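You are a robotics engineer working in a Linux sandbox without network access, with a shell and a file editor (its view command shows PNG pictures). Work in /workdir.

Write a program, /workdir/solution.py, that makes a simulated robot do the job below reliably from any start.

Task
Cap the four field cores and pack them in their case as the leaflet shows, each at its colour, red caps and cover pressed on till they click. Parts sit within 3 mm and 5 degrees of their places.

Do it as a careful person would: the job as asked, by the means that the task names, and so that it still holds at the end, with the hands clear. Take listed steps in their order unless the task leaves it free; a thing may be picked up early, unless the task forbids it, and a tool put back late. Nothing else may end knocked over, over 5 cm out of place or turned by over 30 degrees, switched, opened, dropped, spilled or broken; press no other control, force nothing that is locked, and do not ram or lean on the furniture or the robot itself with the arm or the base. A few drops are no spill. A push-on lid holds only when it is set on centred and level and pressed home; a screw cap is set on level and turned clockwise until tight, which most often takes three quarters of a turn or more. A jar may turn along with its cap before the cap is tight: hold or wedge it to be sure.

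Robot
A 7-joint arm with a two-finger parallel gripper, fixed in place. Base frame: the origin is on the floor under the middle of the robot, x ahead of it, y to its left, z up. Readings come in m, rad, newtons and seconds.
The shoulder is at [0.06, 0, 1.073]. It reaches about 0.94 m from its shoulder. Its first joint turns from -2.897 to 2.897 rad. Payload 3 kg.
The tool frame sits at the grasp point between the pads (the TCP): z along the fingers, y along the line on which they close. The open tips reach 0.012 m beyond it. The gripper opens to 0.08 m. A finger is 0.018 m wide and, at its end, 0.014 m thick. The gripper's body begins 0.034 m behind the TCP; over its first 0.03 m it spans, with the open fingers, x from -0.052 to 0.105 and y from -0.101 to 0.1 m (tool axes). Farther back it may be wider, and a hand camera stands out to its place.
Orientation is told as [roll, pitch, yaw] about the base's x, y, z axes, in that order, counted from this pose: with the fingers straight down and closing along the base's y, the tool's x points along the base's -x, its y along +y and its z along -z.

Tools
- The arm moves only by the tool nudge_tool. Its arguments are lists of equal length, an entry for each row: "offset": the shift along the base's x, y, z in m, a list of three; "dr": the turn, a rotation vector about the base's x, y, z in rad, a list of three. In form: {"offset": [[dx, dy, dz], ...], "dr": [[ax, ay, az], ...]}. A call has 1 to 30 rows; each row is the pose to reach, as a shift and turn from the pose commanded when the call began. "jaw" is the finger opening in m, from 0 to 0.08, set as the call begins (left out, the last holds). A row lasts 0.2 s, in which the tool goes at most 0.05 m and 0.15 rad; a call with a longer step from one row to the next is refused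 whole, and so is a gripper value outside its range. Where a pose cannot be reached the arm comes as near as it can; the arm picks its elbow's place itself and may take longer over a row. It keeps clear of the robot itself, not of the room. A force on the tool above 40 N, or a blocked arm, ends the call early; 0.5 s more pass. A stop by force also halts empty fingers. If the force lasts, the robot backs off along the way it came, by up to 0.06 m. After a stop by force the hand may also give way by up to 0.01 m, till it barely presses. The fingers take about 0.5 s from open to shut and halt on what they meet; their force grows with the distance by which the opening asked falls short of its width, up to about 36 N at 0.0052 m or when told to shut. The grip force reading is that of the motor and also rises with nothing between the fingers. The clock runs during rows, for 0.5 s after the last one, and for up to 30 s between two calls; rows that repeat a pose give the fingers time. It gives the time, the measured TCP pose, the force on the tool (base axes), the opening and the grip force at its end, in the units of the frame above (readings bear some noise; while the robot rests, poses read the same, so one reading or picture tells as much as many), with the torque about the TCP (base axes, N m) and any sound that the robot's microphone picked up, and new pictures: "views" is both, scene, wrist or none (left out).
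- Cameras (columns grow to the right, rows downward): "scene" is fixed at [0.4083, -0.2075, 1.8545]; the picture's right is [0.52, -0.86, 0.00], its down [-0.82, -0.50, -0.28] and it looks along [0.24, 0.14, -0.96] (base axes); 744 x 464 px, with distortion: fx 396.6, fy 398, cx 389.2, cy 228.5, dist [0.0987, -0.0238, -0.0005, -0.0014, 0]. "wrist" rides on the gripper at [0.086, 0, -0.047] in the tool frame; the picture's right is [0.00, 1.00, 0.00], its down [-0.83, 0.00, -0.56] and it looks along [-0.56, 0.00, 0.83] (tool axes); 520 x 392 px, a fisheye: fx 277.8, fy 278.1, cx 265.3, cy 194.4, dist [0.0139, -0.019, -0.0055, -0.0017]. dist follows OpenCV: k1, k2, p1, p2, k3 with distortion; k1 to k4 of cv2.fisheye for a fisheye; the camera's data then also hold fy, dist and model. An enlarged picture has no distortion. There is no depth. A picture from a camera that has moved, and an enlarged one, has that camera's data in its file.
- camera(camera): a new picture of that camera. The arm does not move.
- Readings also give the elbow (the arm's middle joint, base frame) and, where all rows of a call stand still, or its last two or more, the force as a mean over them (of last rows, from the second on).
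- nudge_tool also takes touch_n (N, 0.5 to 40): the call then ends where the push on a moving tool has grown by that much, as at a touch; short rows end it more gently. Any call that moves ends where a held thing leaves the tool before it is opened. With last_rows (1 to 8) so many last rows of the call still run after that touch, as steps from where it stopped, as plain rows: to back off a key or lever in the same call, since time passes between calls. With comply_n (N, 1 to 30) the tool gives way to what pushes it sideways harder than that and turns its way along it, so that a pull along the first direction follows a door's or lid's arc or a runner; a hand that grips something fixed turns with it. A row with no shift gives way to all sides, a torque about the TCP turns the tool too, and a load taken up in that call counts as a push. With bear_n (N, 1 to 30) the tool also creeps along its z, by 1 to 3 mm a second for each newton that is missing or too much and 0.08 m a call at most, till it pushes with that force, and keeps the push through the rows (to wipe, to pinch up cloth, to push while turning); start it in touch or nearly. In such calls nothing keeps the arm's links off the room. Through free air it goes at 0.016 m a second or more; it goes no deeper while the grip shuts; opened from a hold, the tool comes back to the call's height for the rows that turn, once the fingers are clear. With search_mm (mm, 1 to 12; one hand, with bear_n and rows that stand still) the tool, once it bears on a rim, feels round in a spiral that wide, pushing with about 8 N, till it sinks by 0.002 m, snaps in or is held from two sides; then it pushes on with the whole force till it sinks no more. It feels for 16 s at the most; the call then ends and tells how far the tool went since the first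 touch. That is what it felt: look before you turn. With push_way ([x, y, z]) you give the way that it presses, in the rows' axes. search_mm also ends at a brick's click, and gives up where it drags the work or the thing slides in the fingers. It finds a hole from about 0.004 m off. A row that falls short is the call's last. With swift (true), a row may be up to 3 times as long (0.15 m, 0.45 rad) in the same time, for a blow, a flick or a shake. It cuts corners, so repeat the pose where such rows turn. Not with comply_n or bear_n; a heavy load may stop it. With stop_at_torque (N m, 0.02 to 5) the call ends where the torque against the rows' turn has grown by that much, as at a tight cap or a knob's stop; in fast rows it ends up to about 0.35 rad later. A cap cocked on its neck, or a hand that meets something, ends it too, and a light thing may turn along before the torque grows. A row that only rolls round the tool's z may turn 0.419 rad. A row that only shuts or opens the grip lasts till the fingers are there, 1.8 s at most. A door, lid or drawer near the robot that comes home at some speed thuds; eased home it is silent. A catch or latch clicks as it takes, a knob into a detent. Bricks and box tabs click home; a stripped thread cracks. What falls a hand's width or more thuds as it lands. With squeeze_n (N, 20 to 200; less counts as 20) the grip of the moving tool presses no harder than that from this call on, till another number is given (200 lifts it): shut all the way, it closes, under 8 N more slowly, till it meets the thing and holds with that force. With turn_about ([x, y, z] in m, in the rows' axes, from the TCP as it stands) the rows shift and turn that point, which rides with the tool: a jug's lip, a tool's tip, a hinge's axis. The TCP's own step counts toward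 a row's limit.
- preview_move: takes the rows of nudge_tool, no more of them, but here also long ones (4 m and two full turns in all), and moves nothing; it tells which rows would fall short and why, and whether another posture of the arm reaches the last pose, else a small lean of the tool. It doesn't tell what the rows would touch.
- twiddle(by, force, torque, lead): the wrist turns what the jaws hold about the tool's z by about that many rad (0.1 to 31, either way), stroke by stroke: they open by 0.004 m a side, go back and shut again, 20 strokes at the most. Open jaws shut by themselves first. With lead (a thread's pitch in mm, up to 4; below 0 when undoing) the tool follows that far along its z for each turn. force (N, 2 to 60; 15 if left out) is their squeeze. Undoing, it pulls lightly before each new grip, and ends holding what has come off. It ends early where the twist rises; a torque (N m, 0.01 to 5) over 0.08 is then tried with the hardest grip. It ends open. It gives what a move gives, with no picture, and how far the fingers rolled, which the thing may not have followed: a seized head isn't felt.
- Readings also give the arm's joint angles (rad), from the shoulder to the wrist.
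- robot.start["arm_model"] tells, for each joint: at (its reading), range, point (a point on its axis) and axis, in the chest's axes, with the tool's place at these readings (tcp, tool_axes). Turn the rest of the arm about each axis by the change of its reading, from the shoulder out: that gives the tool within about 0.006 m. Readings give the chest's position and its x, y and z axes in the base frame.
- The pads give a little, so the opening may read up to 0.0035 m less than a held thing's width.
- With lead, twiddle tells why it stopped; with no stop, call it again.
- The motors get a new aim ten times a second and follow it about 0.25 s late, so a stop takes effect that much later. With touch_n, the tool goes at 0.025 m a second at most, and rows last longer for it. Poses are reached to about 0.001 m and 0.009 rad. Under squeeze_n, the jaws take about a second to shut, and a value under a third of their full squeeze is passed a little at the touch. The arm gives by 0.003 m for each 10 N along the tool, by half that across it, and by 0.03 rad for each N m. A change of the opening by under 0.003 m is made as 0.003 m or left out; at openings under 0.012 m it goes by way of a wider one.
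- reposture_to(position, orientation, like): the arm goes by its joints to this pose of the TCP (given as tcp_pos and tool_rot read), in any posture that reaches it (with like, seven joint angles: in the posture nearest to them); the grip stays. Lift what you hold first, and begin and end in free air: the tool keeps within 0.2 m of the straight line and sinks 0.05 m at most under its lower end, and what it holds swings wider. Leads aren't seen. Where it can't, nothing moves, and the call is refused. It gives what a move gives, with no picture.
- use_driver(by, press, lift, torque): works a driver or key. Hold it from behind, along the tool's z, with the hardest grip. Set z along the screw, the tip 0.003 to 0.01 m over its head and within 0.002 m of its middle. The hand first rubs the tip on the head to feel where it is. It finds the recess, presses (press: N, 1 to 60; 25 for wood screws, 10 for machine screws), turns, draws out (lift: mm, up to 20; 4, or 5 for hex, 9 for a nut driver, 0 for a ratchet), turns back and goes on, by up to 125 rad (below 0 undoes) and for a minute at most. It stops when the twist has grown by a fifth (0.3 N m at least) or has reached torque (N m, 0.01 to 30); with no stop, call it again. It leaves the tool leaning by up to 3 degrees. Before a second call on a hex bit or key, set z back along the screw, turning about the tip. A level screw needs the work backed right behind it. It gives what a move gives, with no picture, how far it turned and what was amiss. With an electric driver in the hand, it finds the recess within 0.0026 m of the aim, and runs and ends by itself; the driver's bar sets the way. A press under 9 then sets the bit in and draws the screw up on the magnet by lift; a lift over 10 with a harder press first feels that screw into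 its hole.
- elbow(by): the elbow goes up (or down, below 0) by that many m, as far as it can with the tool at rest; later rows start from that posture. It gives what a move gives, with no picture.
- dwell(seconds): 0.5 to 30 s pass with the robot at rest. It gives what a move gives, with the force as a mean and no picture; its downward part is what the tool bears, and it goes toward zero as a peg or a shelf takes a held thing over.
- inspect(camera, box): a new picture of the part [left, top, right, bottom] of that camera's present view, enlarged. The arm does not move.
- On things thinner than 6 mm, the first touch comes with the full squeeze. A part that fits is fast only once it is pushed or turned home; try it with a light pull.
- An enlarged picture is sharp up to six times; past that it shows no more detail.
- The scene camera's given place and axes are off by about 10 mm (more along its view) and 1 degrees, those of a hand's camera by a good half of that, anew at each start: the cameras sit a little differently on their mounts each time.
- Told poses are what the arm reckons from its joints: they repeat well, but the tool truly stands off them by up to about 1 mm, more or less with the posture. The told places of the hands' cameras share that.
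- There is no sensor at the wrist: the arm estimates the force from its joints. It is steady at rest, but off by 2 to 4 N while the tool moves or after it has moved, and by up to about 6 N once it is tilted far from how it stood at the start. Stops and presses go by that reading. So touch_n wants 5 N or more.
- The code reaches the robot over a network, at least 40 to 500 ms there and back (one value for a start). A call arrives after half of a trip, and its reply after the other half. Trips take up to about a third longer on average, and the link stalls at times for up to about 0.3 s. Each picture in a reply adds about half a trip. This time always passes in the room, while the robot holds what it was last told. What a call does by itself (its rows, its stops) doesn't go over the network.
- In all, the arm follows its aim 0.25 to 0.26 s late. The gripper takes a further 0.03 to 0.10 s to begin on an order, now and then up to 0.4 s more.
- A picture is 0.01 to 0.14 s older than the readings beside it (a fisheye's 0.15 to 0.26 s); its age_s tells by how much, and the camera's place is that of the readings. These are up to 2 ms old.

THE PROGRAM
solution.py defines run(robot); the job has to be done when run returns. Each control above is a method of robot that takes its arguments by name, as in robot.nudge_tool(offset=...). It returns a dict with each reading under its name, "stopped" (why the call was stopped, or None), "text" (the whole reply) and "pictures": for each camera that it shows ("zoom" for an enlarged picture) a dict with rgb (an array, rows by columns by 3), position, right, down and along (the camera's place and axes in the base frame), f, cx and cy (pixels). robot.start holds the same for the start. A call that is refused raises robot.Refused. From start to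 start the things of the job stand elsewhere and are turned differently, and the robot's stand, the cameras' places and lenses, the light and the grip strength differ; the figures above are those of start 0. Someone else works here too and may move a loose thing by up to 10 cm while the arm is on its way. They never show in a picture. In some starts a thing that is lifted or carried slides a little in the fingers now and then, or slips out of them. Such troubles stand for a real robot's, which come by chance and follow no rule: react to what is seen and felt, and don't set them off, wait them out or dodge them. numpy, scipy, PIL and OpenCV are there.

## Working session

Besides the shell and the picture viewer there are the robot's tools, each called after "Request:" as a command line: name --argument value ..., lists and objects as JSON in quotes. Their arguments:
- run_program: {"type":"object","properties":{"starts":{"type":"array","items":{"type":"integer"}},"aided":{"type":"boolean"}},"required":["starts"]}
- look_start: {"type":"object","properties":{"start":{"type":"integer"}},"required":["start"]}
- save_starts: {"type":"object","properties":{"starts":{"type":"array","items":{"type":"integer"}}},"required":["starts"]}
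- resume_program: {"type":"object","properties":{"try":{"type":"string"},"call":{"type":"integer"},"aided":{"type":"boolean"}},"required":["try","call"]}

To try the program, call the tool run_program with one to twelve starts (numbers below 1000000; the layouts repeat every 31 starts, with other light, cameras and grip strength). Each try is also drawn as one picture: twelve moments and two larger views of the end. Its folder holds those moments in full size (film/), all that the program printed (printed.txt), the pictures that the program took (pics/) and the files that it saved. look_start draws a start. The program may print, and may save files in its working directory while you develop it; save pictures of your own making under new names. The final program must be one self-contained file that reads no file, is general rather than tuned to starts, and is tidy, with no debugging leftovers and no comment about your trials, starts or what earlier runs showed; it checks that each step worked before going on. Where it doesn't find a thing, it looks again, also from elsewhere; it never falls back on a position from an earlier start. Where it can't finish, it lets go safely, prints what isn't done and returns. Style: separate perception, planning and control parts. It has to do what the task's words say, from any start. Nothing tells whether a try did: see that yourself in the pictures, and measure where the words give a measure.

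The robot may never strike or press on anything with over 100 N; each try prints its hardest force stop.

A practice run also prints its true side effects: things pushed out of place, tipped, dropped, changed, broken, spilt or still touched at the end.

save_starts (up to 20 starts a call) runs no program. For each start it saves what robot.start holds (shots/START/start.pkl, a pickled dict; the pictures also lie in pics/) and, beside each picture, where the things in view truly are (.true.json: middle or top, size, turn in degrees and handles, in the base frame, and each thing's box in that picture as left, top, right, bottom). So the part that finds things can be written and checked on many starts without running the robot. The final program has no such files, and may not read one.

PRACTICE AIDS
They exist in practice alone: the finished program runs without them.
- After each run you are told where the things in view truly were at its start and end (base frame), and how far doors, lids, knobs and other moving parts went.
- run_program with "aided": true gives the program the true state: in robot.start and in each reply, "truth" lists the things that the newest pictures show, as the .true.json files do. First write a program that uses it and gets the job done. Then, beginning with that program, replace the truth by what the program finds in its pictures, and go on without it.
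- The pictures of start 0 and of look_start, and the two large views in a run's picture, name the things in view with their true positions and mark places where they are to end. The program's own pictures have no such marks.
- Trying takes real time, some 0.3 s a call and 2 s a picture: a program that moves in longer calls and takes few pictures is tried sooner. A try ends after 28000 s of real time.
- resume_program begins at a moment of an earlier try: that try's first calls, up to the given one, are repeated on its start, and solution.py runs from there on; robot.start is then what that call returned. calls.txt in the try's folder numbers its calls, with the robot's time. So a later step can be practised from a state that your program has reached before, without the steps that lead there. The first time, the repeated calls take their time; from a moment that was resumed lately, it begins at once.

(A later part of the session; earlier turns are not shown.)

```bash
cd /workdir && cat src/c_case.py src/d_parts.py
```

```text
# ======================================================================================
# Perception: the case
# ======================================================================================

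def case_template(step):
    """How bright and how grey the case is, seen from above."""
    x, y = np.meshgrid(spread(0.18, step), spread(0.078, step))
    bright, grey = np.full(x.shape, 0.5), np.zeros(x.shape)
    base = (abs(x) < BASE_X) & (y > BASE_Y[0]) & (y < BASE_Y[1])
    bright[base], grey[base] = -0.3, 0.5
    bright[(abs(x) < DECK_HALF[0]) & (abs(y) < DECK_HALF[1])] = 0.4
    for well in WELLS:
        bright[np.hypot(x - well, y) < WELL_MOUTH] = -0.1
        bright[(abs(x - well) < TAG_HALF) & (y > TAG_Y[0]) & (y < TAG_Y[1])] = 0.4
    return cv2.GaussianBlur(np.dstack([bright, grey]).astype(np.float32), (0, 0), 0.8)


def find_case(view, heights=np.arange(0.67, 0.87, 0.03), stacks=lambda case: ()):
    """The case's pose from one picture, or None. Its deck lies near one of the heights, and
    the stacks in it hide some of it."""
    step, count = 0.005, 110
    template = case_template(step)
    red, _, blue = np.moveaxis(view.smooth + 4, 2, 0)
    image = np.dstack([np.log(view.smooth.max(2) + 25), np.clip(np.log(blue / red), -0.8, 0.3)])
    offsets = np.stack(np.meshgrid(*[spread(count * step, step)] * 2), -1) @ np.eye(2, 3)
    dither = (0.05 * (np.indices(offsets.shape[:2]).sum(0) % 2)).astype(np.float32)
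    sight = view.camera.axes[:, 2]
    guesses = []
    for height in heights:
        middle = view.camera.p + sight * (height - view.camera.p[2]) / sight[2]
        pixels = view.project(middle + offsets)
        plan, seen = view.read(image, pixels), view.shows(pixels)
        plan[~seen] = plan[seen].mean(0)
        best = (-np.inf, None)
        for yaw in np.radians(np.arange(0, 360, 5)):
            warp = cv2.getRotationMatrix2D((count, count), np.degrees(yaw), 1)
            turned = cv2.warpAffine(plan, warp, plan.shape[:2], borderMode=cv2.BORDER_REPLICATE)
            match = sum(cv2.matchTemplate(turned[..., c] + dither, template[..., c].copy(),
                                          cv2.TM_CCOEFF_NORMED) for c in (0, 1))
            _, score, _, at = cv2.minMaxLoc(match)
            if score > best[0]:
                xy = (np.add(at, np.array(template.shape[1::-1]) // 2) - count) * step
                best = (score, Pose.level(Pose.level(middle, yaw).out([*xy, 0]), yaw))
        guesses.append(best)
    fits = [fit_edges([view], case_shape, pose, (0.02, 0.02, 0.03, 0.01, 0.01, 0.1),
                      (0.008, 0.006, 0.004, 0.003, 0.002, 0.002), stacks(pose))
            for _, pose in sorted(guesses, key=lambda g: -g[0])[:3]]
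    best = max(fits, key=lambda f: f.support * min(f.count, 300))
    return Pose.level(best.pose.p, best.pose.yaw) if best.support > 0.6 and best.count > (150 if stacks(best.pose) else 250) else None


def calibrate(views, case):
    """The case's pose and the camera's mount, from pictures of the case from several sides."""
    fits = [fit_near(view, case_shape, case, (0.025,) * 3, 0.005, (0.03,) * 6) for view in views]
    good = [(view, fit) for view, fit in zip(views, fits) if fit.support > 0.6 and fit.count > 150]
    if len(good) < 4:
        raise Setback("the case shows in too few pictures")
    marks = grid((-0.1, 0.1), (-0.04, 0.04), [0])

    def misses(x):
        seen = [view.told.moved(x[:6]) @ view.camera.inverse() @ fit.pose for view, fit in good]
        true = Pose.level(case.p + x[6:9], case.yaw + x[9])
        return np.concatenate([(pose.out(marks) - true.out(marks)).ravel() for pose in seen] + [0.05 * x])

    x = least_squares(misses, np.zeros(10), loss="soft_l1", f_scale=0.002).x
    for view in views:
        view.set_mount(x[:6])
    fit = fit_edges(views, case_shape, Pose.level(case.p + x[6:9], case.yaw + x[9]),
                    (0.02, 0.02, 0.02, 0, 0, 0.05), (0.004, 0.003, 0.002, 0.002, 0.0015), mount=x[:6])
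    a_well_off = fit.pose.moved(grid(np.diff(WELLS)[0] * spread(1, 1), *[[0]] * 5))
    if fit.support < 0.65 or contrast(views, case_shape, a_well_off, 0.002).argmax() != 1:
        raise Setback("the pictures of the case disagree")
    return fit


def chroma(colours):
    """Colours with their brightness taken out."""
    logs = np.log(colours + 8)
    return logs - logs.mean(-1, keepdims=True)


def read_case(views, case):
    """The chroma of the deck, which is grey, and the colour of the tag at each well."""
    def chroma_at(points):
        pixels = [view.project(case.out(points)) for view in views]
        return chroma(np.median(np.concatenate(
            [view.read(view.smooth, at)[view.shows(at)] for view, at in zip(views, pixels)]), 0))

    grey = chroma_at(grid(spread(0.14, 0.01), (-0.037, 0.037), [0]))
    tags = np.array([chroma_at(grid(x + spread(0.016, 0.004), [np.mean(TAG_Y)], [BASE_TOP])) for x in WELLS])
    return grey, linear_sum_assignment((((tags - grey)[:, None] - BANDS) ** 2).sum(2))[1]


# ======================================================================================
# Perception: the loose things
# ======================================================================================

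def plan_view(view, layer, height, step, limit):
    """A picture laid onto a level plane: the plane's points, the layer there and what shows."""
    middle = view.camera.p + 0.1 * view.camera.axes[:, 2]
    points = np.stack(np.meshgrid(*[spread(limit, step)] * 2), -1) @ np.eye(2, 3) + [*middle[:2], height]
    pixels = view.project(points)
    return points, view.read(view.layer(layer), pixels), view.shows(pixels).astype(np.float32)


def darker_within(plan, seen, inner, *outers):
    """At each place, by how much an inner patch is darker than the darkest of some outer ones."""
    means, enough = [], True
    for patch in (inner, *outers):
        kernel = (patch / patch.sum()).astype(np.float32)
        total, share = fftconvolve(np.stack([plan * seen, seen]), kernel[None], "same", axes=(1, 2))
        means.append(np.maximum(total / np.maximum(share, 0.1), 1))
        enough = enough & (share > 0.6)
    return np.log(np.min(means[1:], 0) / means[0]) * enough


def peaks(score, least, apart, most):
    """The places of the highest peaks of a score."""
    at = np.argwhere((score == maximum_filter(score, apart)) & (score > least))
    return [tuple(i) for i in at[np.argsort(-score[tuple(at.T)])[:most]]]


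def guess_round(view, kind, floor):
    """Places on a level floor where the upper face of a round part may show."""
    layer, radius = {FOOT: ("light", FOOT.radius), CAP: ("unred", CAP.radius), CORE: ("blue", CORE_BORE)}[kind]
    points, plan, seen = plan_view(view, layer, floor + 2 * kind.half, 0.004, 0.5)
    r = np.hypot(*np.meshgrid(*[spread(0.04, 0.004)] * 2)) - radius
    score = darker_within(plan, seen, (r < -0.002) & (r > -0.014), (r > 0.001) & (r < 0.008))
    return [Pose(points[at] - kind.half * Z) for at in peaks(score, 0.17, 9, 30)]


def guess_cover(view, floor):
    """Poses over a level floor in which the bar of the cover's handle may show."""
    points, plan, seen = plan_view(view, "light", floor + BAR_HEIGHT, 0.003, 0.36)
    xy = np.stack(np.meshgrid(*[spread(0.069, 0.003)] * 2), -1) @ np.eye(2, 3)
    yaws, scores = np.radians(np.arange(0, 180, 6)), []
    for yaw in yaws:
        u, v, _ = np.moveaxis(abs(xy @ turn(yaw * Z)), -1, 0)
        scores.append(darker_within(plan, seen, (u < 0.05) & (v < 0.006),
                                    (u < 0.036) & (v > 0.013) & (v < 0.022),
                                    (u > 0.059) & (u < 0.068) & (v < 0.008)))
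    best = np.argmax(scores, 0)
    return [Pose.level(points[at], yaws[best[at]]) for at in peaks(np.max(scores, 0), 0.25, 11, 5)]


def face_fits(view, kind, pose, grey):
    """Whether a round part's upper face has its sort's look: black, red or speckled soil."""
    points = grid(spread(0.016, 0.002), spread(0.016, 0.002), [kind.half])
    pixels = view.project(pose.out(points[np.hypot(*points.T[:2]) < 0.016]))
    colours = view.read(view.smooth, pixels)[view.shows(pixels)]
    if len(colours) < 30:
        return False
    red, green, _ = chroma(np.median(colours, 0)) - grey
    light = np.log(colours.sum(1) + 42)
    speckle = np.median(abs(light - np.median(light)))
    note("face", kind.name, pose.p, red - green, speckle) #D
    return {FOOT: abs(red - green) < 0.2, CAP: red - green > 0.5,
            CORE: 0.06 < red - green < 0.7 and speckle > 0.025}[kind]


def coarseness(view, point):
    """How much of a level face at a point one pixel spans."""
    return view.pixel_size(point) / max(unit(view.camera.p - point)[2], 0.01)


def confirm(view, kind, pose, bodies, grey):
    """The exact pose of an upright part that is near a guessed pose, or None."""
    shape, hidden = shape_of(kind), view.hiders(bodies, pose.p)
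    if coarseness(view, pose.p) > 0.003 or share_in_view(view, shape, pose, hidden) < 0.6:
        return None
    leeway = (0.01, 0.01, 0, 0, 0, 0.1 if kind is COVER else 0)
    fit = fit_near(view, shape, pose, (0.008, 0.008, 0), 0.002, leeway, hidden)
    clear = contrast([view], shape, fit.pose.moved(np.zeros((1, 6))), 0.002)[0]
    note("confirm", kind.name, fit.pose.p, fit.support, clear) #D
    if fit.support < (0.5 if kind is CORE else 0.7) or clear < {CAP: 0.4, COVER: 0.9}.get(kind, 0.55):
        return None
    return fit.pose if kind is COVER or face_fits(view, kind, fit.pose, grey) else None


def fit_leaflet(view, pose):
    fit = fit_edges([view], leaflet_shape, pose, (0.02, 0.02, 0, 0, 0, 0.1), (0.012, 0.008, 0.005, 0.003))
    note("leaflet", fit.pose.p, fit.pose.yaw, fit.support, fit.count) #D
    return fit.pose if fit.support > 0.6 and fit.count > 35 else None


def find_leaflet(view, case):
    """The pose of the leaflet, which stands somewhere behind the case, or None."""
    poses = case.moved(grid(spread(0.24, 0.012), 0.26 + spread(0.156, 0.012), [-DECK_HEIGHT],
                            [0], [0], spread(0.45, 0.05)))
    return fit_leaflet(view, poses[contrast([view], leaflet_shape, poses, 0.008, thin=2).argmax()])


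def find_letter(view, middle, mask):
    """The bearing of an upright core's label, going by the F on it, and how coarsely the picture
    shows that; None if it does not show."""
    def sheet(bearings, heights):
        return np.meshgrid(np.arange(*bearings, np.radians(0.5)), np.arange(*heights, 0.0005))

    bearing, height = sheet(LETTER_BEARINGS, (-0.0105, 0.0095))
    letter = np.float32(np.any([(bearing > a) & (bearing < b) & (height > low) & (height < high)
                                for a, b, low, high in LETTER_STROKES], 0))
    sight = view.camera.p - middle
    bearing, height = sheet(np.arctan2(sight[1], sight[0]) + np.array([-1.15, 1.15]), (-0.013, 0.012))
    pixels = view.project(middle + CORE.radius * heading(bearing) + height[..., None] * Z)
    dark = -np.log(view.read(view.smooth, pixels).max(2) + 10)
    match = cv2.matchTemplate(dark, cv2.GaussianBlur(letter, (0, 0), 2), cv2.TM_CCOEFF_NORMED)
    hidden = cv2.matchTemplate(np.float32(~view.shows(pixels, mask)), np.ones_like(letter), cv2.TM_CCORR)
    _, score, _, (column, _) = cv2.minMaxLoc(np.where(hidden < 20, match, 0))
    label = bearing[0, column] - LETTER_BEARINGS[0]
    note("letter", label, score) #D
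    return (label, side_grain(view, middle, label + np.mean(LETTER_BEARINGS))) if score > 0.72 else None


def side_grain(view, middle, bearings):
    """How much of a core's side one pixel spans at these bearings."""
    points = middle + CORE.radius * heading(bearings)
    facing = (unit(view.camera.p - points) * heading(bearings)).sum(-1)
    return np.where(facing > 0.3, view.pixel_size(points) / np.maximum(facing, 0.3), np.inf)


class Side:
    """What the pictures have shown of a core's side, in one column for each bearing."""
    HEIGHTS = np.linspace(-0.01, 0.009, 15)

    def __init__(self):
        self.colours = np.zeros((len(self.HEIGHTS), len(BEARINGS), 3))
        self.grain = np.full(len(BEARINGS), np.inf)
        self.label, self.label_grain = None, np.inf

    def add(self, view, middle, hidden):
        mask, grain = view.without(hidden), side_grain(view, middle, BEARINGS)
        pixels = view.project(middle + CORE.radius * heading(BEARINGS) + self.HEIGHTS[:, None, None] * Z)
        better = (grain < np.minimum(self.grain, 0.004)) & view.shows(pixels, mask).all(0)
        self.colours[:, better] = view.read(view.smooth, pixels)[:, better]
        self.grain[better] = grain[better]
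        letter = find_letter(view, middle, mask)
        if letter and letter[1] < self.label_grain:
            self.label, self.label_grain = letter

    def band(self, grey):
        """The colour of the band, or None while too little of it has shown."""
        columns = chroma(np.median(self.colours, 0))[np.isfinite(self.grain)] - grey
        votes = np.bincount(np.linalg.norm(columns[:, None] - BANDS, axis=2).argmin(1), minlength=len(BANDS))
        if votes[:WHITE].max() >= 12:
            return int(votes[:WHITE].argmax())
        return WHITE if votes[WHITE] > 55 else None

    def likeliest_label(self):
        """The label's bearing; till it has been read, where some ink or nothing yet has shown."""
        if self.label is not None:
            return self.label
        value = self.colours.max(2) + 10
        ink = np.clip((1 - value.min(0) / value.max(0) - 0.14) / 0.2, 0, 1)
        apart = abs(wrap(BEARINGS[:, None] - BEARINGS))
        cost = (abs(ink - (apart < TEXT_HALF_ANGLE)) * (self.grain < 0.003)).sum(1)
        likely = cost < cost.min() + 1.5
        return BEARINGS[(likely * (np.maximum(1 - apart, 0) @ likely)).argmax()]


@dataclass(eq=False)
class Part:
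    kind: Kind
    pose: Pose
    grain: float = np.inf       # how coarse the picture was that gave the pose
    misses: int = 0             # pictures in a row that should have shown it and did not
    side: Side = field(default_factory=Side)
    well: int = None            # where it is seated
    fallen: bool = False        # whether it lies otherwise than upright on the table

    def bodies(self):
        return bodies_of(self.kind, self.pose)


class Scene:
    """What is known of the table, kept up to date with every picture."""

    def __init__(self, case, grey, tags):
        self.case, self.grey, self.tags = case, grey, tags
        self.table = case.p[2] - DECK_HEIGHT
        self.leaflet = None
        self.case_lost = False
        self.loose = []
        self.seated = []            # their poses are told in the case's frame
        self.ground = [case.p]      # points that are known to lie over the table

    def seat(self, kind, well, yaw=0.0):
        """Where a part belongs; the yaw counts from the case's."""
        return self.case @ Pose.level(home_of(kind, well), yaw)

    def fixed_bodies(self):
        bodies = [box(self.case, (-BASE_X, BASE_Y[0], -DECK_HEIGHT), (BASE_X, BASE_Y[1], BASE_TOP)),
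                  box(self.case, (-DECK_HALF[0], -DECK_HALF[1], BASE_TOP), (*DECK_HALF, 0))]
        if self.leaflet:
            sheet = self.leaflet @ Pose(np.zeros(3), turn(swing(Z, unit(LEAFLET_TOP))))
            bodies.append(box(sheet, (-LEAFLET_HALF_WIDTH, 0, 0),
                              (LEAFLET_HALF_WIDTH, 0.04, np.linalg.norm(LEAFLET_TOP))))
        return bodies + self.stacks()

    def stacks(self, case=None):
        return [body for part in self.seated for body in bodies_of(part.kind, (case or self.case) @ part.pose)]

    def bodies(self, *but):
        return self.fixed_bodies() + self.loose_bodies(*but)

    def loose_bodies(self, *but):
        return [body for part in self.loose if part not in but for body in part.bodies()]

    def of_kind(self, kind):
        return [part for part in self.loose if part.kind is kind and not part.fallen]

    def over_table(self, places):
        """How far places lie within the part of the table on which things have been seen."""
        hull = cv2.convexHull(np.float32(self.ground)[:, :2].copy())
        return np.array([cv2.pointPolygonTest(hull, tuple(place[:2]), True) for place in places])

    def stand(self, kind, pose):
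        """Take note of a part that stands on the table."""
        self.loose.append(Part(kind, Pose.level([*pose.p[:2], self.table + kind.half], pose.yaw)))

    def wanted(self, kind):
        return (1 if kind is COVER else len(WELLS)) - sum(part.kind is kind for part in self.seated)

    def follow_case(self, view, held=(), least_shift=0.0):
        """Keep up with the case, which is loose. Gives its pose as this picture has it, which takes
        out the arm's error at this spot; None if the picture does not show it there."""
        if self.at(COVER, None):
            return None
        hidden = [body for body in (*self.stacks(), *self.loose_bodies(), *held) if not body.clear]
        fit = fit_edges([view], case_shape, self.case, (0.004, 0.004, 0.001, 0, 0, 0.02),
                        (0.005, 0.003, 0.002, 0.001), hidden)
        note("case", self.case.into(fit.pose.p), wrap(fit.pose.yaw - self.case.yaw), fit.support, fit.count) #D
        if fit.count > 60:
            self.case_lost = fit.support < 0.35
        if fit.count < 30 or fit.support < 0.6:
            return None
        if np.linalg.norm((fit.pose.p - self.case.p)[:2]) >= least_shift:
            self.case = Pose.level([*fit.pose.p[:2], self.case.p[2]], fit.pose.yaw)
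        return fit.pose

    def at(self, kind, well):
        """The part of a sort that is seated at a well, or None."""
        return next((part for part in self.seated if part.kind is kind and part.well == well), None)

    def sight_seated(self, view, part, case, held=()):
        """Keep up with a seated part, which has some play. Gives its pose as this picture has it,
        or None if the picture does not show it within that play."""
        place = case @ part.pose
        others = [body for body in self.stacks() if np.linalg.norm((body.pose.p - place.p)[:2]) > 0.03]
        hidden = [] if part.kind is COVER else view.hiders(others, place.p)
        pose = measure_seated(view, part.kind, place, [*hidden, *held], shaded=bool(held))
        if pose is None or np.linalg.norm((case.into(pose.p) - home_of(part.kind, part.well))[:2]) > PLAY:
            return None
        part.pose = case.inverse() @ pose
        return pose

    def sight_seat(self, view, kind, well, yaw, held):
        """A part's seat as this picture has it: on the part below, else in the case. None if
        the picture shows neither. Through the cover only the red caps show well."""
        if kind is COVER:
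            return self.seat(kind, well, yaw) if self.caps_show(view, held) else None
        case = self.follow_case(view, held)
        seat = (case or self.case) @ Pose.level(home_of(kind, well), yaw)
        if kind in BELOW:
            below = self.at(BELOW[kind], well)
            seen = self.sight_seated(view, below, case or self.case, held)
            seat.p[:2] = (case or self.case).out(below.pose.p)[:2]
            if seen:
                return seat
        return case and seat

    def caps_show(self, view, held):
        """Whether a picture shows the seated red caps where they are taken to be."""
        view.clear = view.without([body for body in held if not body.clear])
        scores = [contrast([view], shape_of(CAP), (self.case @ part.pose).moved(np.zeros((1, 6))), 0.003, full=0.04)[0]
                  for part in self.seated if part.kind is CAP]
        note("caps", scores) #D
        return max(scores) > 0.6

    def label_errors(self, views):
        """For each well whose label can be read, by how much it is turned from the front."""
        errors = {}
        for well in range(len(WELLS)):
            top = self.at(CAP, well) or self.at(CORE, well)
            view = min(views, key=lambda view: view.pixel_size(self.case.out(top.pose.p)))
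            core = self.seat(CORE, well)
            core.p[:2] = (measure_seated(view, top.kind, self.case @ top.pose) or core).p[:2]
            letter = find_letter(view, core.p, view.clear)
            if letter:
                errors[well] = wrap(letter[0] + np.pi / 2 - self.case.yaw)
        return errors

    def update(self, view, but=None):
        """Take in what a picture shows, but for one sort of part."""
        self.follow_case(view, least_shift=0.003)
        if not self.leaflet or (share_in_view(view, leaflet_shape, self.leaflet, ()) > 0.6
                                and not fit_leaflet(view, self.leaflet)):
            self.leaflet = find_leaflet(view, self.case) or self.leaflet
        bodies = self.fixed_bodies()
        for kind in (COVER, CORE, CAP, FOOT):
            if self.wanted(kind) and kind is not but:
                self.merge(view, kind, self.detect(view, kind, bodies))
                bodies += [body for part in self.of_kind(kind) if not part.misses for body in part.bodies()]

    def detect(self, view, kind, bodies):
        """The poses of the parts of one sort that a picture shows standing on the table."""
        def confirmed(guesses):
            free = [pose for pose in guesses
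                    if min(body.distance(pose.p) for body in bodies) > kind.radius - 0.012]
            return [pose for pose in (confirm(view, kind, pose, bodies, self.grey) for pose in free) if pose]

        if kind is not COVER:
            return confirmed(guess_round(view, kind, self.table))
        return (confirmed([part.pose for part in self.of_kind(COVER)])
                or confirmed(guess_cover(view, self.table))[:1])

    def merge(self, view, kind, poses):
        """Match what a picture shows with what is known; a part that has moved counts as new."""
        seen = []
        for pose in poses:
            near = [part for part in self.of_kind(kind) if np.linalg.norm(part.pose.p - pose.p) < 0.012]
            part = near[0] if near else Part(kind, pose)
            grain = coarseness(view, pose.p)
            if grain < 1.3 * part.grain or np.linalg.norm(part.pose.p - pose.p) > 4 * grain:
                part.pose, part.grain = pose, grain
            part.misses = 0
            self.loose = [other for other in self.loose if np.linalg.norm(other.pose.p - pose.p) > 0.045]
            self.loose.append(part)
            self.ground.append(pose.p)
            seen.append((part, pose))
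        for part, pose in seen if kind is CORE else ():
            part.side.add(view, pose.p, view.hiders(self.bodies(part), pose.p))
        for part in self.of_kind(kind):
            if all(part is not other for other, _ in seen) and coarseness(view, part.pose.p) < 0.002:
                hidden = view.hiders(self.bodies(part), part.pose.p)
                part.misses += share_in_view(view, shape_of(kind), part.pose, hidden) > 0.85
        for part in sorted(self.of_kind(kind), key=lambda p: (p.misses, p.grain))[self.wanted(kind):]:
            if part.misses:
                self.loose.remove(part)


def measure_loose(view, part, hidden):
    """The pose of a part that the fingers are about to take, or None if it has gone."""
    leeway = (0.01, 0.01, 0, 0, 0, 0.1 * (part.kind is COVER))
    fit = fit_edges([view], shape_of(part.kind), part.pose, leeway, (0.005, 0.003, 0.002, 0.002), hidden,
                    slop=0.0005 if part.kind is COVER else 0.0015)
    note("loose", part.kind.name, fit.pose.p - part.pose.p, fit.support, fit.count) #D
    return fit.pose if fit.support > 0.65 and np.linalg.norm(fit.pose.p - part.pose.p) < 0.005 else None


def measure_held(view, kind, pose, hand):
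    """The pose of a held part, which may have slid or swung between the pads, or None. A swing
    that is too small to be told from the error of the measurement is left out."""
    shape, reaches = close_shape(kind), (0.003, 0.002, 0.0015, 0.001)
    twist = Pose.level(np.zeros(3), (kind is not COVER) * (pose.inverse() @ hand @ Pose(np.zeros(3), DOWN)).yaw)
    start, leeway = pose @ twist, (0.01, 0.001, 0.01, 0.01, 0.1, 0.005 * (kind is COVER))
    fit = fit_edges([view], shape, start, leeway, reaches)
    if fit.support < 0.75:
        slides = start.moved(grid(spread(0.016, 0.002), [0], spread(0.016, 0.002), [0], spread(0.4, 0.08), [0]))
        first = slides[contrast([view], shape, slides, 0.0015, thin=2).argmax()]
        wide = fit_edges([view], shape, first, leeway, reaches)
        note("wide", (start.inverse() @ wide.pose).p, wide.pose.tilt, wide.support, wide.count) #D
        fit = wide if wide.support > fit.support + 0.15 else fit
    note("held", kind.name, (start.inverse() @ fit.pose).p, fit.pose.tilt, fit.support, fit.count) #D
    if fit.support < 0.55:
        return None
    swung = abs(turn_vector(start.axes.T @ fit.pose.axes)[1]) > 0.04
    return fit.pose @ twist.inverse() if swung else Pose(fit.pose.p, pose.axes)


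def measure_seated(view, kind, seat, hidden=(), shaded=False):
    """The pose of a part that lies level and at full depth in its seat, or None."""
    leeway = (0.002, 0.002, 0, 0, 0, 0.02 * (kind is COVER))
    shape = close_shape(kind) if kind is not CORE else band_shape if shaded else soil_shape
    fit = fit_edges([view], shape, seat, leeway, (0.002, 0.002, 0.0015, 0.001), hidden)
    note("seated", kind.name, seat.into(fit.pose.p), fit.support, fit.count) #D
    return fit.pose if fit.support > 0.55 and fit.count > 20 else None
```

```bash
cd /workdir && cat src/e_fallen.py src/g_stance.py src/h_plan.py
```

```text
# ======================================================================================
# Perception: a part that has fallen and may lie in any way
# ======================================================================================

def tube_shape(eye):
    """A core's edges, alike for either end: its outline, its band and the rims round its soil."""
    def upper_half(eye):
        return [*soil_shape(eye), *band_shape(eye)]

    over = np.array([1, -1, -1])
    lower = [Edges(e.layer, e.points * over, e.along * over, e.outward * over, e.valid)
             for e in upper_half(eye * over)]
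    return join([*outline(CORE, eye), *upper_half(eye), *lower])


def scatter(kind, start, distance, table, dice):
    """Poses in which a part may have come to rest, about a distance from where it fell."""
    count = int(1.2e6 * distance)
    if kind is COVER:
        turns = dice.normal(size=(count, 3)) * (0.5, 0.1, 0.15)
    else:
        tilts = np.clip(dice.uniform(-0.3, np.pi / 2 + 0.8 * (kind is CORE), count), 0, np.pi / 2)
        turns = tilts[:, None] * heading(dice.uniform(0, 2 * np.pi, count))
    poses = Pose.level(np.zeros(3), start.yaw) @ Pose(np.zeros((count, 3)), turn(turns))
    skin = np.concatenate([body.skin(1) for body in bodies_of(kind, Pose(np.zeros(3)))])
    heights = table - (poses.axes[:, 2] @ skin.T).min(1) + np.maximum(dice.uniform(-0.05, 0.075, count), 0)
    places = start.p[:2] + distance * dice.normal(size=(count, 2))
    return Pose(np.column_stack([places, heights]), poses.axes)


def find_fallen(views, kind, start, distance, scene):
    """The pose of a part that fell from a pose, or None. Many random poses are rated; at each
    of the likeliest spots the best are shaken, ever less, toward the edges in the pictures."""
    dice = np.random.default_rng(len(scene.ground))
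    shape, bodies = tube_shape if kind is CORE else shape_of(kind), scene.bodies()
    nearest = min(kind.half, kind.radius) - (kind.rim - kind.seat) - 0.002

    def scores(poses, gap):
        free = np.min([body.distance(poses.p) for body in bodies], 0) > nearest
        return contrast(views, shape, poses, gap, thin=3, full=0.7) * free

    def refine(poses):
        for gap in np.geomspace(0.005, 0.0015, 8):
            steps = dice.normal(size=(len(poses.p), 30, 6)) * gap * (0.7, 0.7, 0.7, 30, 30, 10)
            steps[:, 0] = 0
            shaken = poses[np.repeat(np.arange(len(steps)), 30)].moved(steps.reshape(-1, 6))
            score = scores(shaken, gap).reshape(-1, 30)
            best = np.argsort(-score.max(1))[:int(0.75 * len(score)) + 1]
            poses = shaken[30 * best + score.argmax(1)[best]]
        leeway = (0.01, 0.01, 0.01, 0.2, 0.2, 0.2 * (kind is COVER))
        note("spot", poses[0].p, score.max()) #D
        return [fit_edges(views, shape, poses[i], leeway, (0.003, 0.002, 0.0015, 0.0015))
                for i in range(2) if score.max() > (0.28 if kind is CORE else 0.45)]

    poses, fits = scatter(kind, start, distance, scene.table, dice), []
    poses = poses[np.argsort(-scores(poses, 0.005))]
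    for _ in range(5):
        near = np.linalg.norm((poses.p - poses.p[0])[:, :2], axis=1) < 0.035
        fits += refine(poses[near][:40])
        poses = poses[~near]
    fit = max(fits, key=lambda fit: fit.support * min(fit.count, 150 * len(views)), default=None)
    fit and note("fallen", kind.name, fit.pose.p, fit.pose.axes[:, 2], fit.support, fit.count, np.round([f.support for f in fits], 2)) #D
    return fit.pose if fit and fit.support > 0.5 else None


def turned_over(pose):
    return pose @ Pose(np.zeros(3), turn(np.pi * X))


def upright_votes(views, kind, pose):
    """Whether a round part's top is the top of this pose: a vote above or below zero from each
    picture that shows an end at a slant. Soil and a cap's hollow look rough, other ends smooth."""
    least, rough_end = {FOOT: (0.009, 1), CORE: (0.013, 1), CAP: (0.007, -1)}[kind]
    x, y = np.meshgrid(*[spread(0.03, 0.001)] * 2)
    votes = []
    for view, (end, frame) in itertools.product(views, ((1, pose), (-1, turned_over(pose)))):
        pixels = view.project(frame.out(np.dstack([x, y, np.full(x.shape, kind.half)])))
        inside = np.uint8((np.hypot(x, y) < kind.radius - 0.003) & view.shows(pixels))
        inside = cv2.erode(inside, np.ones((7, 7), np.uint8)) > 0
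        if 0.45 < unit(frame.into(view.camera.p))[2] < 0.96 and inside.sum() > 600:
            light = cv2.GaussianBlur(np.log(view.read(view.smooth, pixels)[..., 0] + 40), (0, 0), 1.3)
            roughness = np.percentile(abs(cv2.Laplacian(light, cv2.CV_32F))[inside], 92)
            votes.append(end * rough_end * np.log(roughness / least))
    note("votes", votes) #D
    return votes


# ======================================================================================
# Planning: stances of the hand
# A stance is (x, y, z, lean about x, lean about y, yaw). Its yaw is not wrapped, so that
# the straight way between two stances never passes the end of the last joint.
# ======================================================================================

def make_stance(p, yaw, pitch=0.0):
    """A stance; with a pitch above zero the fingers point toward the camera's side."""
    p, yaw, pitch = np.asarray(p, float), np.asarray(yaw, float), np.asarray(pitch, float)
    columns = np.broadcast_arrays(p[..., 0], p[..., 1], p[..., 2],
                                  -pitch * np.sin(yaw), pitch * np.cos(yaw), yaw)
    return np.stack(columns, -1)


def shifted(stance, shift):
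    return stance + np.concatenate([shift, np.zeros_like(shift)], -1)


def hand_pose(stance):
    lean = stance[..., 3:] * (1, 1, 0)
    return Pose(stance[..., :3], turn(lean) @ turn(stance[..., 5:] * Z) @ DOWN)


def stance_of(hand, near_yaw):
    lean = swing(-Z, hand.axes[:, 2])
    yaw = Pose(hand.p, turn(-lean) @ hand.axes @ DOWN).yaw
    return np.array([*hand.p, *lean[:2], near_yaw + wrap(yaw - near_yaw)])


def lean_of(stance):
    return np.hypot(stance[..., 3], stance[..., 4])


def bearing_of(p):
    return np.arctan2(p[..., 1] - SHOULDER[1], p[..., 0] - SHOULDER[0])


def range_of(p):
    return np.hypot(p[..., 0] - SHOULDER[0], p[..., 1] - SHOULDER[1])


def slack(stance):
    """How much farther the arm could stretch at a stance; far below zero past the last joint."""
    hand = hand_pose(stance)
    along = hand.axes[..., 2]
    to_flange = hand.p - WRIST_DROP * along - SHOULDER
    axial = (to_flange * along).sum(-1)
    across = np.sqrt(np.maximum((to_flange ** 2).sum(-1) - axial ** 2, 0))
    roll = stance[..., 5] - bearing_of(hand.p)
    usable = (roll >= ROLL_RANGE[0]) & (roll <= ROLL_RANGE[1]) & (range_of(hand.p) > 0.27)
    return np.where(usable, UPPER_ARM + FOREARM - np.hypot(axial, across - WRIST_OFFSET), -1.0)


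def wrist_of(stance):
    """With the elbow up: where the arm's wrist is, and the angles of the last three joints."""
    hand = hand_pose(stance)
    along = hand.axes[..., 2]
    flange = hand.p - WRIST_DROP * along
    beside = heading(bearing_of(flange))
    for _ in range(6):
        wrist = flange - WRIST_OFFSET * beside
        span, outward = np.linalg.norm(wrist - SHOULDER, axis=-1), heading(bearing_of(wrist))
        inner = np.arccos(np.minimum((span ** 2 + FOREARM ** 2 - UPPER_ARM ** 2) / (2 * span * FOREARM), 1))
        dip = inner + FOREARM_SKEW - np.arcsin((wrist - SHOULDER)[..., 2] / span)
        forearm = np.cos(dip)[..., None] * outward - np.sin(dip)[..., None] * Z
        hinge = unit(np.cross(forearm, along))
        beside = np.cross(along, hinge)
    swivel = np.arccos((hinge * np.cross(Z, outward)).sum(-1).clip(-1, 1))
    bend = np.arccos((forearm * along).sum(-1))
    roll = np.arctan2(-(hand.axes[..., 0] * hinge).sum(-1), (hand.axes[..., 1] * hinge).sum(-1))
    rough = stance[..., 5] - bearing_of(hand.p)
    return wrist, swivel, bend, rough + wrap(roll - rough)


def viewing_stance(target, yaw, distance, pitch=0.0):
    """The stance from which the hand camera looks straight at a point."""
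    axes = hand_pose(make_stance(np.zeros(3), yaw, pitch)).axes
    return make_stance(target - axes @ (CAMERA_AT + distance * CAMERA_ALONG), yaw, pitch)


def with_yaw_in_range(stance):
    """The same pose, with its yaw as near as can be to the middle of the last joint's range."""
    middle = bearing_of(stance) + np.mean(ROLL_RANGE)
    return np.concatenate([stance[..., :5], (middle + wrap(stance[..., 5] - middle))[..., None]], -1)


def within_reach(stance, margin=0.01):
    """A stance, brought toward the arm's middle range till the arm reaches it."""
    stance = with_yaw_in_range(stance)
    bearing = bearing_of(stance)
    stance[5] = bearing + np.clip(stance[5] - bearing, ROLL_RANGE[0] + 0.01, ROLL_RANGE[1] - 0.01)
    ways = shifted(stance, np.linspace(0, 1, 40)[:, None] * (0.5 - range_of(stance)) * heading(bearing))
    return ways[(slack(ways) > margin).argmax()]


# ======================================================================================
# Planning: room for the hand, grasps, places and routes
# ======================================================================================

TIGHT = 0.005       # less room than this round the hand is avoided where that can be done


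@functools.lru_cache(maxsize=None)
def hand_skin(jaw):
    """Points on the hand, in the tool frame; denser toward the finger tips."""
    return np.concatenate([box_points(low, high, 0.006 - 0.13 * min(high[2], 0))
                           for low, high in (*finger_boxes(jaw), *HAND_BOXES)])


def room(stances, points, bodies, table, enough=0.02):
    """For each stance, the least distance of the points to the bodies, and to the table for
    those behind the fingers; far below zero where the arm does not reach."""
    least = np.full(len(stances), -1.0)
    reached, skins = np.flatnonzero(slack(stances) > 0.002), [body.skin(1) for body in bodies]
    for some in (reached[start:start + 60] for start in range(0, len(reached), 60)):
        cloud = hand_pose(stances[some]).out(points)
        distance = np.where(points[:, 2] < -0.035, cloud[..., 2] - table, enough)
        low, high = cloud.min((0, 1)) - enough, cloud.max((0, 1)) + enough
        for body, skin in zip(bodies, skins):
            if (skin.max(0) > low).all() and (skin.min(0) < high).all():
                near = cloud[..., 2] < skin[:, 2].max() + enough
                distance[near] = np.minimum(distance[near], body.distance(cloud[near]))
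        least[some] = np.minimum(distance.min(1), enough)
    return least


def opening(kind, margin):
    return min(JAW_OPEN, 2 * kind.radius + 2 * margin)


def best_of(stances, rooms, cost, what):
    """The stance with the most room, less its cost."""
    best = np.argmax(rooms - cost)
    note("best", what, stances[best], rooms[best]) #D
    if rooms[best] < -0.002:
        raise Setback(f"there is no room to {what}")
    return stances[best]


def near_joint_end(stances):
    roll = stances[:, 5] - bearing_of(stances)
    return (roll < ROLL_RANGE[0] + 0.15) | (roll > ROLL_RANGE[1] - 0.15)


def seating_cost(scene, stances):
    """At a seat the camera likes to look along the row, and always from the same end."""
    return 0.002 * (abs(wrap(stances[:, 5] - scene.case.yaw - np.pi)) + near_joint_end(stances))


@dataclass
class Grasp:
    stance: np.ndarray
    room: float
    direct: bool        # whether the part can go to its seat in this grasp
    rest: Pose = None   # for a fallen part, how it can be set down in this grasp


def grasp_yaws(part):
    return part.pose.yaw + (np.array([0, np.pi]) if part.kind is COVER else spread(np.pi, np.pi / 36)[1:])


def upright_grasp(scene, part, bodies, seat, yaw_now):
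    """The best grasp from straight above. A core has to end with its label to the front, so the
    room at its seat counts as well."""
    kind, lift = part.kind, (part.kind.grip - part.kind.half) * Z
    stances = with_yaw_in_range(make_stance(part.pose.p + lift, grasp_yaws(part)))
    rooms, direct = room(stances, hand_skin(opening(kind, 0.008)), bodies, scene.table), seat is not None
    cost = 0.002 * abs(stances[:, 5] - yaw_now) + 0.004 * near_joint_end(stances)
    if direct and kind is CORE:
        ends = with_yaw_in_range(make_stance(seat.p + lift, stances[:, 5] + seat.yaw - part.pose.yaw))
        both = np.minimum(rooms, room(ends, hand_skin(opening(kind, 0.004)), bodies, scene.table))
        direct = both.max() > 0.002
        if direct:
            rooms, cost = np.minimum(both, 0.008), 0.2 * cost + seating_cost(scene, ends)
    best = np.argmax(rooms - cost)
    return Grasp(stances[best], rooms[best], direct)


def leaning_grasp(scene, part, bodies, yaw_now):
    """The best grasp of a far part: the hand leans outward about the closing line, and with
    more strain also a little across it, and stays a little short of the part's middle."""
    kind = part.kind
    yaw, pitch, strain = grid(grasp_yaws(part), np.arange(0, 0.75, 0.05), (0, 0.5, 1)).T
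    ahead, aside = heading(yaw), heading(yaw + np.pi / 2)
    outward = heading(bearing_of(part.pose.p))
    along, across = (np.clip(3 * axis @ outward, -1, 1)[:, None] for axis in (ahead, aside))
    lean = pitch[:, None] * np.sign(along) * ahead + strain[:, None] * across * aside * (0.1 if kind is FOOT else 0.05)
    short = strain[:, None] * (0.008 * along * ahead + 0.005 * across * aside)
    stances = with_yaw_in_range(np.column_stack([(part.pose.p - short) * (X + Y), np.cross(lean, Z)[:, :2], yaw]))
    tips = grid((-0.0095, 0.0095), np.array([-1, 1]) * (opening(kind, 0.011) / 2 + 0.014), [FINGER_TIP])
    gap = 0.0025 if kind is FOOT else kind.grip - FINGER_TIP
    stances[:, 2] = part.pose.p[2] - kind.half + gap - hand_pose(stances).out(tips)[..., 2].min(1)
    cost = (0.02 * pitch + 0.005 * strain - 0.4 * np.minimum(slack(stances), 0.01)
            + 0.001 * abs(stances[:, 5] - yaw_now) + 0.004 * near_joint_end(stances))
    rooms = room(stances, hand_skin(opening(kind, 0.011)), bodies, scene.table)
    best = np.argmax(np.minimum(rooms, 0.012) - cost * (rooms > TIGHT) + (rooms > TIGHT))
    return Grasp(stances[best], rooms[best], False)


def plan_grasp(scene, part, seat, yaw_now, ignored=None):
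    bodies = scene.bodies(part, ignored)
    if part.fallen:
        return fallen_grasp(scene, part, bodies)
    grasp = upright_grasp(scene, part, bodies, seat, yaw_now)
    if grasp.room < TIGHT:
        leaning = leaning_grasp(scene, part, bodies, yaw_now)
        grasp = leaning if leaning.room > grasp.room + 0.003 else grasp
    note("grasp", part.kind.name, grasp.stance, grasp.room, grasp.direct) #D
    return grasp


def rest_tilts(part):
    """The tilts at which a fallen part may be let go, best first, each with how far it may drop.
    A cap settles upright from a tilt; a core goes onto its side first; and what lies upside down
    may have to go to a free spot as it is."""
    tilts = [(0.0, 0.0)]
    if part.kind is CORE and part.pose.tilt > 1.2:
        tilts.append((np.pi / 2, 0.0))
    if part.kind in (FOOT, CAP):
        tilts += [(0.35, 0.002), (0.7, 0.005), (1.15, 0.05)]
    return tilts + [(np.pi, 0.0)] * bool(part.pose.tilt > 1.75)


def fallen_holds(part):
    """The ways to hold a fallen part: the hand's pose in its frame, the part's pose over the table
    when it is let go, and the cost. The hand turns the part about the closing line."""
    kind, points = part.kind, hand_skin(opening(part.kind, 0.004))
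    holds = grid(spread(np.pi, np.pi / 36)[1:], spread(0.005, 0.005), (0, 0.002, 0.004))
    for pitch, ahead, back in np.zeros((1, 3)) if kind is COVER else holds:
        axes = turn(pitch * Y) @ DOWN
        hand = Pose((kind.grip - kind.half) * np.cos(pitch) * Z + axes @ (ahead, 0, -back), axes)
        for tilt, most in rest_tilts(part):
            rest = Pose((kind.radius * np.sin(tilt) + kind.half * abs(np.cos(tilt))) * Z,
                        turn(-np.copysign(tilt, pitch) * Y))
            spare = ((rest @ hand).out(points)[:, 2] + 0.005 * (points[:, 2] > -0.03)).min()
            drop = max(0.006 - spare, 0)
            if drop <= most:
                yield hand, Pose(drop * Z) @ rest, (0.6 * (abs(ahead) + back) + 0.003 * abs(np.sin(pitch))
                                                    + 0.015 * tilt + 0.3 * drop - np.clip(spare, 0.006, 0.012))
                break


def fallen_grasp(scene, part, bodies):
    """The best grasp of a fallen part, with the closing line about level."""
    kind, options = part.kind, []
    yaws = np.array([0, np.pi]) if kind is COVER else spread(np.pi, np.pi / 18)[1:]
    for hand, rest, cost in fallen_holds(part):
        hands = part.pose @ Pose.level(np.zeros(3), yaws) @ hand
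        fitting = (hands.axes[:, 2, 2] < -0.45) & (abs(hands.axes[:, 2, 1]) < (0.8 if kind is COVER else 0.25))
        options += [(stance_of(hands[i], 0.0), rest @ Pose.level(np.zeros(3), -yaws[i]), cost)
                    for i in np.flatnonzero(fitting)]
    if not options:
        raise Setback(f"a {kind.name} lies so that it cannot be taken")
    stances, rests, costs = zip(*options)
    stances, points = with_yaw_in_range(np.array(stances)), hand_skin(opening(kind, 0.008))
    rooms = np.min([room(way, points, bodies, scene.table, 0.012) for way in (stances, backed_off(stances))], 0)
    tips = hand_pose(stances).out(points[points[:, 2] > 0])[..., 2].min(1) - scene.table
    rooms = np.where(wrist_copes(scene, stances), np.minimum(rooms, 3 * tips), -1)
    best = np.argmax(2 * np.minimum(rooms, 0.006) - costs - 0.004 * lean_of(stances) + (rooms > 0))
    note("pickup", kind.name, stances[best], rooms[best], costs[best], rests[best].tilt) #D
    return Grasp(stances[best], rooms[best], kind is COVER, rests[best])


def backed_off(stance):
    return shifted(stance, -0.045 * hand_pose(stance).axes[..., 2])


def wrist_copes(scene, stances):
    """Whether, with a leaning hand, the wrist keeps off the things and within its joints' range."""
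    wrist, swivel, bend, roll = wrist_of(stances)
    free = np.min([wrist[:, 2] - scene.table - 0.03, *[body.distance(wrist) for body in scene.bodies()]], 0)
    return (lean_of(stances) < 0.1) | ((free > 0.11) & (swivel < 1.5) & (bend > 0.15) & (bend < 2.7)
                                       & (roll > ROLL_RANGE[0]) & (roll < ROLL_RANGE[1]))


def find_blocker(scene, part, yaw_now):
    """The loose thing that keeps the hand from a part, and the space that it has to leave."""
    others = sorted((other for other in scene.loose if other is not part and not other.fallen),
                    key=lambda other: other.bodies()[0].distance(part.pose.p))
    for other in others[:3]:
        grasp = plan_grasp(scene, part, None, yaw_now, other)
        if grasp.room > 2 * TIGHT:
            hand = hand_pose(grasp.stance)
            return other, [box(hand, *corners) for corners in (*HAND_BOXES, *finger_boxes(JAW_OPEN))]
    return None, []


def stance_for(held, pose, near_yaw):
    """The stance that brings a held part to a pose."""
    return stance_of(pose @ held.inverse(), near_yaw)


def placements(scene, kind, held, poses):
    """The stances that bring a held part to each of some poses, and the room just over each."""
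    stances = with_yaw_in_range(np.array([stance_for(held, poses[i], 0.0) for i in range(len(poses.p))]))
    return stances, room(shifted(stances, 0.004 * Z), hand_skin(opening(kind, 0.004)), scene.bodies(), scene.table)


def plan_seating(scene, kind, held, seat):
    """The stance in which to seat a held part."""
    yaws = {CORE: [0.0], COVER: [0.0, np.pi]}.get(kind, spread(np.pi, np.pi / 24)[1:])
    stances, rooms = placements(scene, kind, held, seat.moved(grid([0], [0], [0], [0], [0], yaws)))
    return best_of(stances, np.minimum(rooms, 0.008), seating_cost(scene, stances), f"seat a {kind.name}")


def can_be_stood_up(scene, poses):
    """For poses of a lying part, whether the hand can come at it leaning toward its top."""
    top = poses.axes[:, :, 2] + 0.01 * poses.axes[:, :, 0]
    yaws = np.arctan2(-top[:, 1], -top[:, 0])
    stances = with_yaw_in_range(make_stance(poses.p + 0.01 * Z, yaws, -0.6))
    return (wrist_copes(scene, stances) & (wrist_of(stances)[1] < 1) & ~near_joint_end(stances)
            & (room(stances, hand_skin(JAW_OPEN), scene.bodies(), -np.inf) > 0.01))


def plan_parking(scene, kind, held, stance, rest=None, keep_out=()):
    """The stance in which to set a held part on a free spot of the table, in easy reach."""
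    pose, rest = hand_pose(stance) @ held, rest or Pose(kind.half * Z)
    spots = grid(pose.p[0] + spread(0.36, 0.015), pose.p[1] + spread(0.36, 0.015), [scene.table])
    spots = spots[(range_of(spots) < (0.81 if kind is COVER else 0.77)) & (range_of(spots) > 0.4)]
    spots = spots[scene.over_table(spots) > -0.005]
    skin = np.concatenate([body.skin(0.025) for body in bodies_of(kind, Pose.level(kind.half * Z, pose.yaw))])
    free = np.min([body.distance(spots[:, None] + skin).min(1) for body in (*scene.bodies(), *keep_out)], 0)
    merit = 6 * np.minimum(free, 0.035) - np.linalg.norm(spots - pose.p, axis=1)
    yaws = pose.yaw + (np.zeros(1) if kind is COVER else spread(np.pi, np.pi / 12)[1:])
    for spot in spots[free > 0.008][np.argsort(-merit[free > 0.008])[:200]]:
        poses = Pose.level(np.tile(spot, (len(yaws), 1)), yaws) @ rest
        stances, rooms = placements(scene, kind, held, poses)
        fitting = (rooms > 0.006) & wrist_copes(scene, stances)
        if kind is CORE and rest.tilt > 1:
            fitting &= can_be_stood_up(scene, poses)
        if fitting.any():
            cost = 0.01 * wrist_of(stances)[1] * lean_of(stances) + 0.003 * abs(stances[:, 5] - stance[5])
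            return best_of(stances, np.where(fitting, rooms, -1), cost, "park")
    raise Setback(f"there is no room to set down a {kind.name}")


def plan_side_view(scene, point, bearing, height=0.16):
    """A stance from which the camera looks at a point from about this bearing and height."""
    around, askew, height = grid(spread(0.9, 0.15), spread(0.6, 0.2), height + np.array([0, 0.04, 0.1])).T
    yaw = bearing + around + askew + np.pi
    camera = point + height[:, None] * (0.82 * heading(bearing + around) + Z)
    stances = with_yaw_in_range(make_stance(camera - CAMERA_AT @ np.swapaxes(turn(yaw[:, None] * Z) @ DOWN, 1, 2), yaw))
    cost = 0.01 * around ** 2 + 0.005 * askew ** 2 + 0.05 * height
    return best_of(stances, room(stances, hand_skin(JAW_OPEN), scene.bodies(), scene.table), cost, "look")


def survey_stances(case, round_number):
    """Stances that show the whole table; each round looks from a little elsewhere."""
    shift, askew = ((0, 0), (-0.1, 0.7), (0.06, -0.7))[round_number % 3]
    return [within_reach(viewing_stance(case.out([x, y + shift, 0]), case.yaw + np.pi / 2 + yaw + askew, 0.43, 0.27))
            for x, y, yaw in ((-0.36, 0.04, 0.2), (0, 0.14, 0), (0.36, 0.04, -0.2))]


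def label_stances(case, askew):
    """Stances from which the camera sees the fronts of the seated cores, two at a time."""
    yaw = case.yaw + np.pi / 2 + askew
    return [within_reach(viewing_stance(case.out([x, -CORE.radius, 0.02]), yaw, 0.19))
            for x in (WELLS[:2].mean(), WELLS[2:].mean())]


def stance_at_seat(scene, kind, pose, askew=0.0):
    """The stance in which the fingers hold a seated part from the front and the back."""
    stances = with_yaw_in_range(make_stance(pose.p + (kind.grip - kind.half) * Z,
                                            scene.case.yaw + askew + np.array([0, np.pi])))
    return stances[np.argmax(np.minimum(slack(stances), 0.005) - 0.2 * seating_cost(scene, stances))]


def calibration_stances(case):
    """Stances round the case that differ in place, distance, yaw and pitch."""
    return [within_reach(viewing_stance(case.out([x, y, 0]), case.yaw + np.pi / 2 + yaw, distance, pitch))
            for x, y, yaw, distance, pitch in ((0.04, 0, -1.2, 0.27, 0), (-0.1, 0, 0, 0.27, 0),
                                               (0.1, 0, 0, 0.25, 0.2), (-0.03, 0, 1.57, 0.2, 0),
                                               (0, 0.02, 1.57, 0.3, 0.3), (0, 0, 3.0, 0.27, 0.3))]


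def search_stances(start):
    """High stances from which to look for the case, nearest first."""
    bearings = sorted(spread(2.2, 0.55), key=lambda b: abs(b - bearing_of(start)) + 0.6 * abs(b))
    return [make_stance(SHOULDER + 0.45 * heading(np.float64(b)) + 0.08 * Z, b, 0.15) for b in bearings]


def plan_detour(scene, kind, start, goal):
    """Up to two stances by which a carried part keeps over the bare table as long as it can."""
    step, low = 0.02, np.minimum(start, goal)[:2] - 0.2
    xs, ys = (np.arange(a, b, step) for a, b in zip(low, np.maximum(start, goal) + 0.2))
    places = grid(xs, ys, [scene.table + 0.01])
    bare = np.min([body.distance(places) for body in scene.bodies()], 0) > kind.radius + 0.005
    bare &= (scene.over_table(places) > -0.04) & (range_of(places) > 0.33)
    ways = np.array([start[:2], goal[:2], *places[bare & (range_of(places) < 0.75), :2]])
    exposed = np.zeros((len(ways), len(ways)))
    for t in np.linspace(0, 1, 30):
        column, row = np.moveaxis(np.round(((1 - t) * ways[:, None] + t * ways - low) / step).astype(int), -1, 0)
        exposed += ~bare[column * len(ys) + row] / 30
    length = np.linalg.norm(ways[:, None] - ways, axis=2)
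    cost = length * (1 + 8 * exposed) + 0.04 * (length > 0)
    total = cost[0][:, None] + cost + cost[1]
    chosen = [0, *[i for i in dict.fromkeys(np.unravel_index(total.argmin(), total.shape)) if i > 1], 1]
    shares = np.cumsum(length[chosen[:-1], chosen[1:]])
    vias = []
    for i, share in zip(chosen[1:-1], shares / (shares[-1] + 1e-9)):
        via = np.array([*ways[i], scene.table, *(start + share * (goal - start))[3:]])
        via[5] += bearing_of(via) - (1 - share) * bearing_of(start) - share * bearing_of(goal)
        vias.append(via)
    return vias


def plan_leg(scene, start, goal, points):
    """The corners of the lowest level way with room all along, if need be bent toward the robot.
    It is never so low that it would meet a core unseen."""
    bodies, best = scene.bodies(), (-np.inf, None)
    lowest = max(start[2], goal[2])
    for height, bend in grid(lowest + np.arange(0, max(1.1 - lowest, 0.01), 0.01), (0, 0.1)):
        a, b = (within_reach(shifted(end, (height - end[2]) * Z), 0.0) for end in (start, goal))
        middle = (a + b) / 2
        corners = [a, shifted(middle, -bend * heading(bearing_of(middle))), b] if bend else [a, b]
        way = np.concatenate([np.linspace(p, q, 2 + int(np.linalg.norm((q - p) * (1, 1, 1, 0.1, 0.1, 0.1)) / 0.02))
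                              for p, q in zip(corners, corners[1:])])
        least = min(room(way, points, bodies, scene.table).min(),
                    hand_pose(a).out(points)[:, 2].min() - scene.table - 0.04)
        if least > best[0] + 1e-4:
            best = (least, corners)
        if least > 0.018:
            break
    note("route", best[0], best[1][0][2], len(best[1])) #D
    return best[1]


def plan_route(scene, start, goal, kind, held):
    """The corners of a way up, across and down, for the hand and the part that it may hold."""
    points, ends = hand_skin(JAW_OPEN), [start, goal]
    if kind:
        points = np.concatenate([points, *[body.skin() for body in bodies_of(kind, held)]])
    if kind and kind is not COVER:
        ends[1:1] = plan_detour(scene, kind, start, goal)
    return [corner for a, b in zip(ends, ends[1:]) for corner in plan_leg(scene, a, b, points)] + [goal]
```

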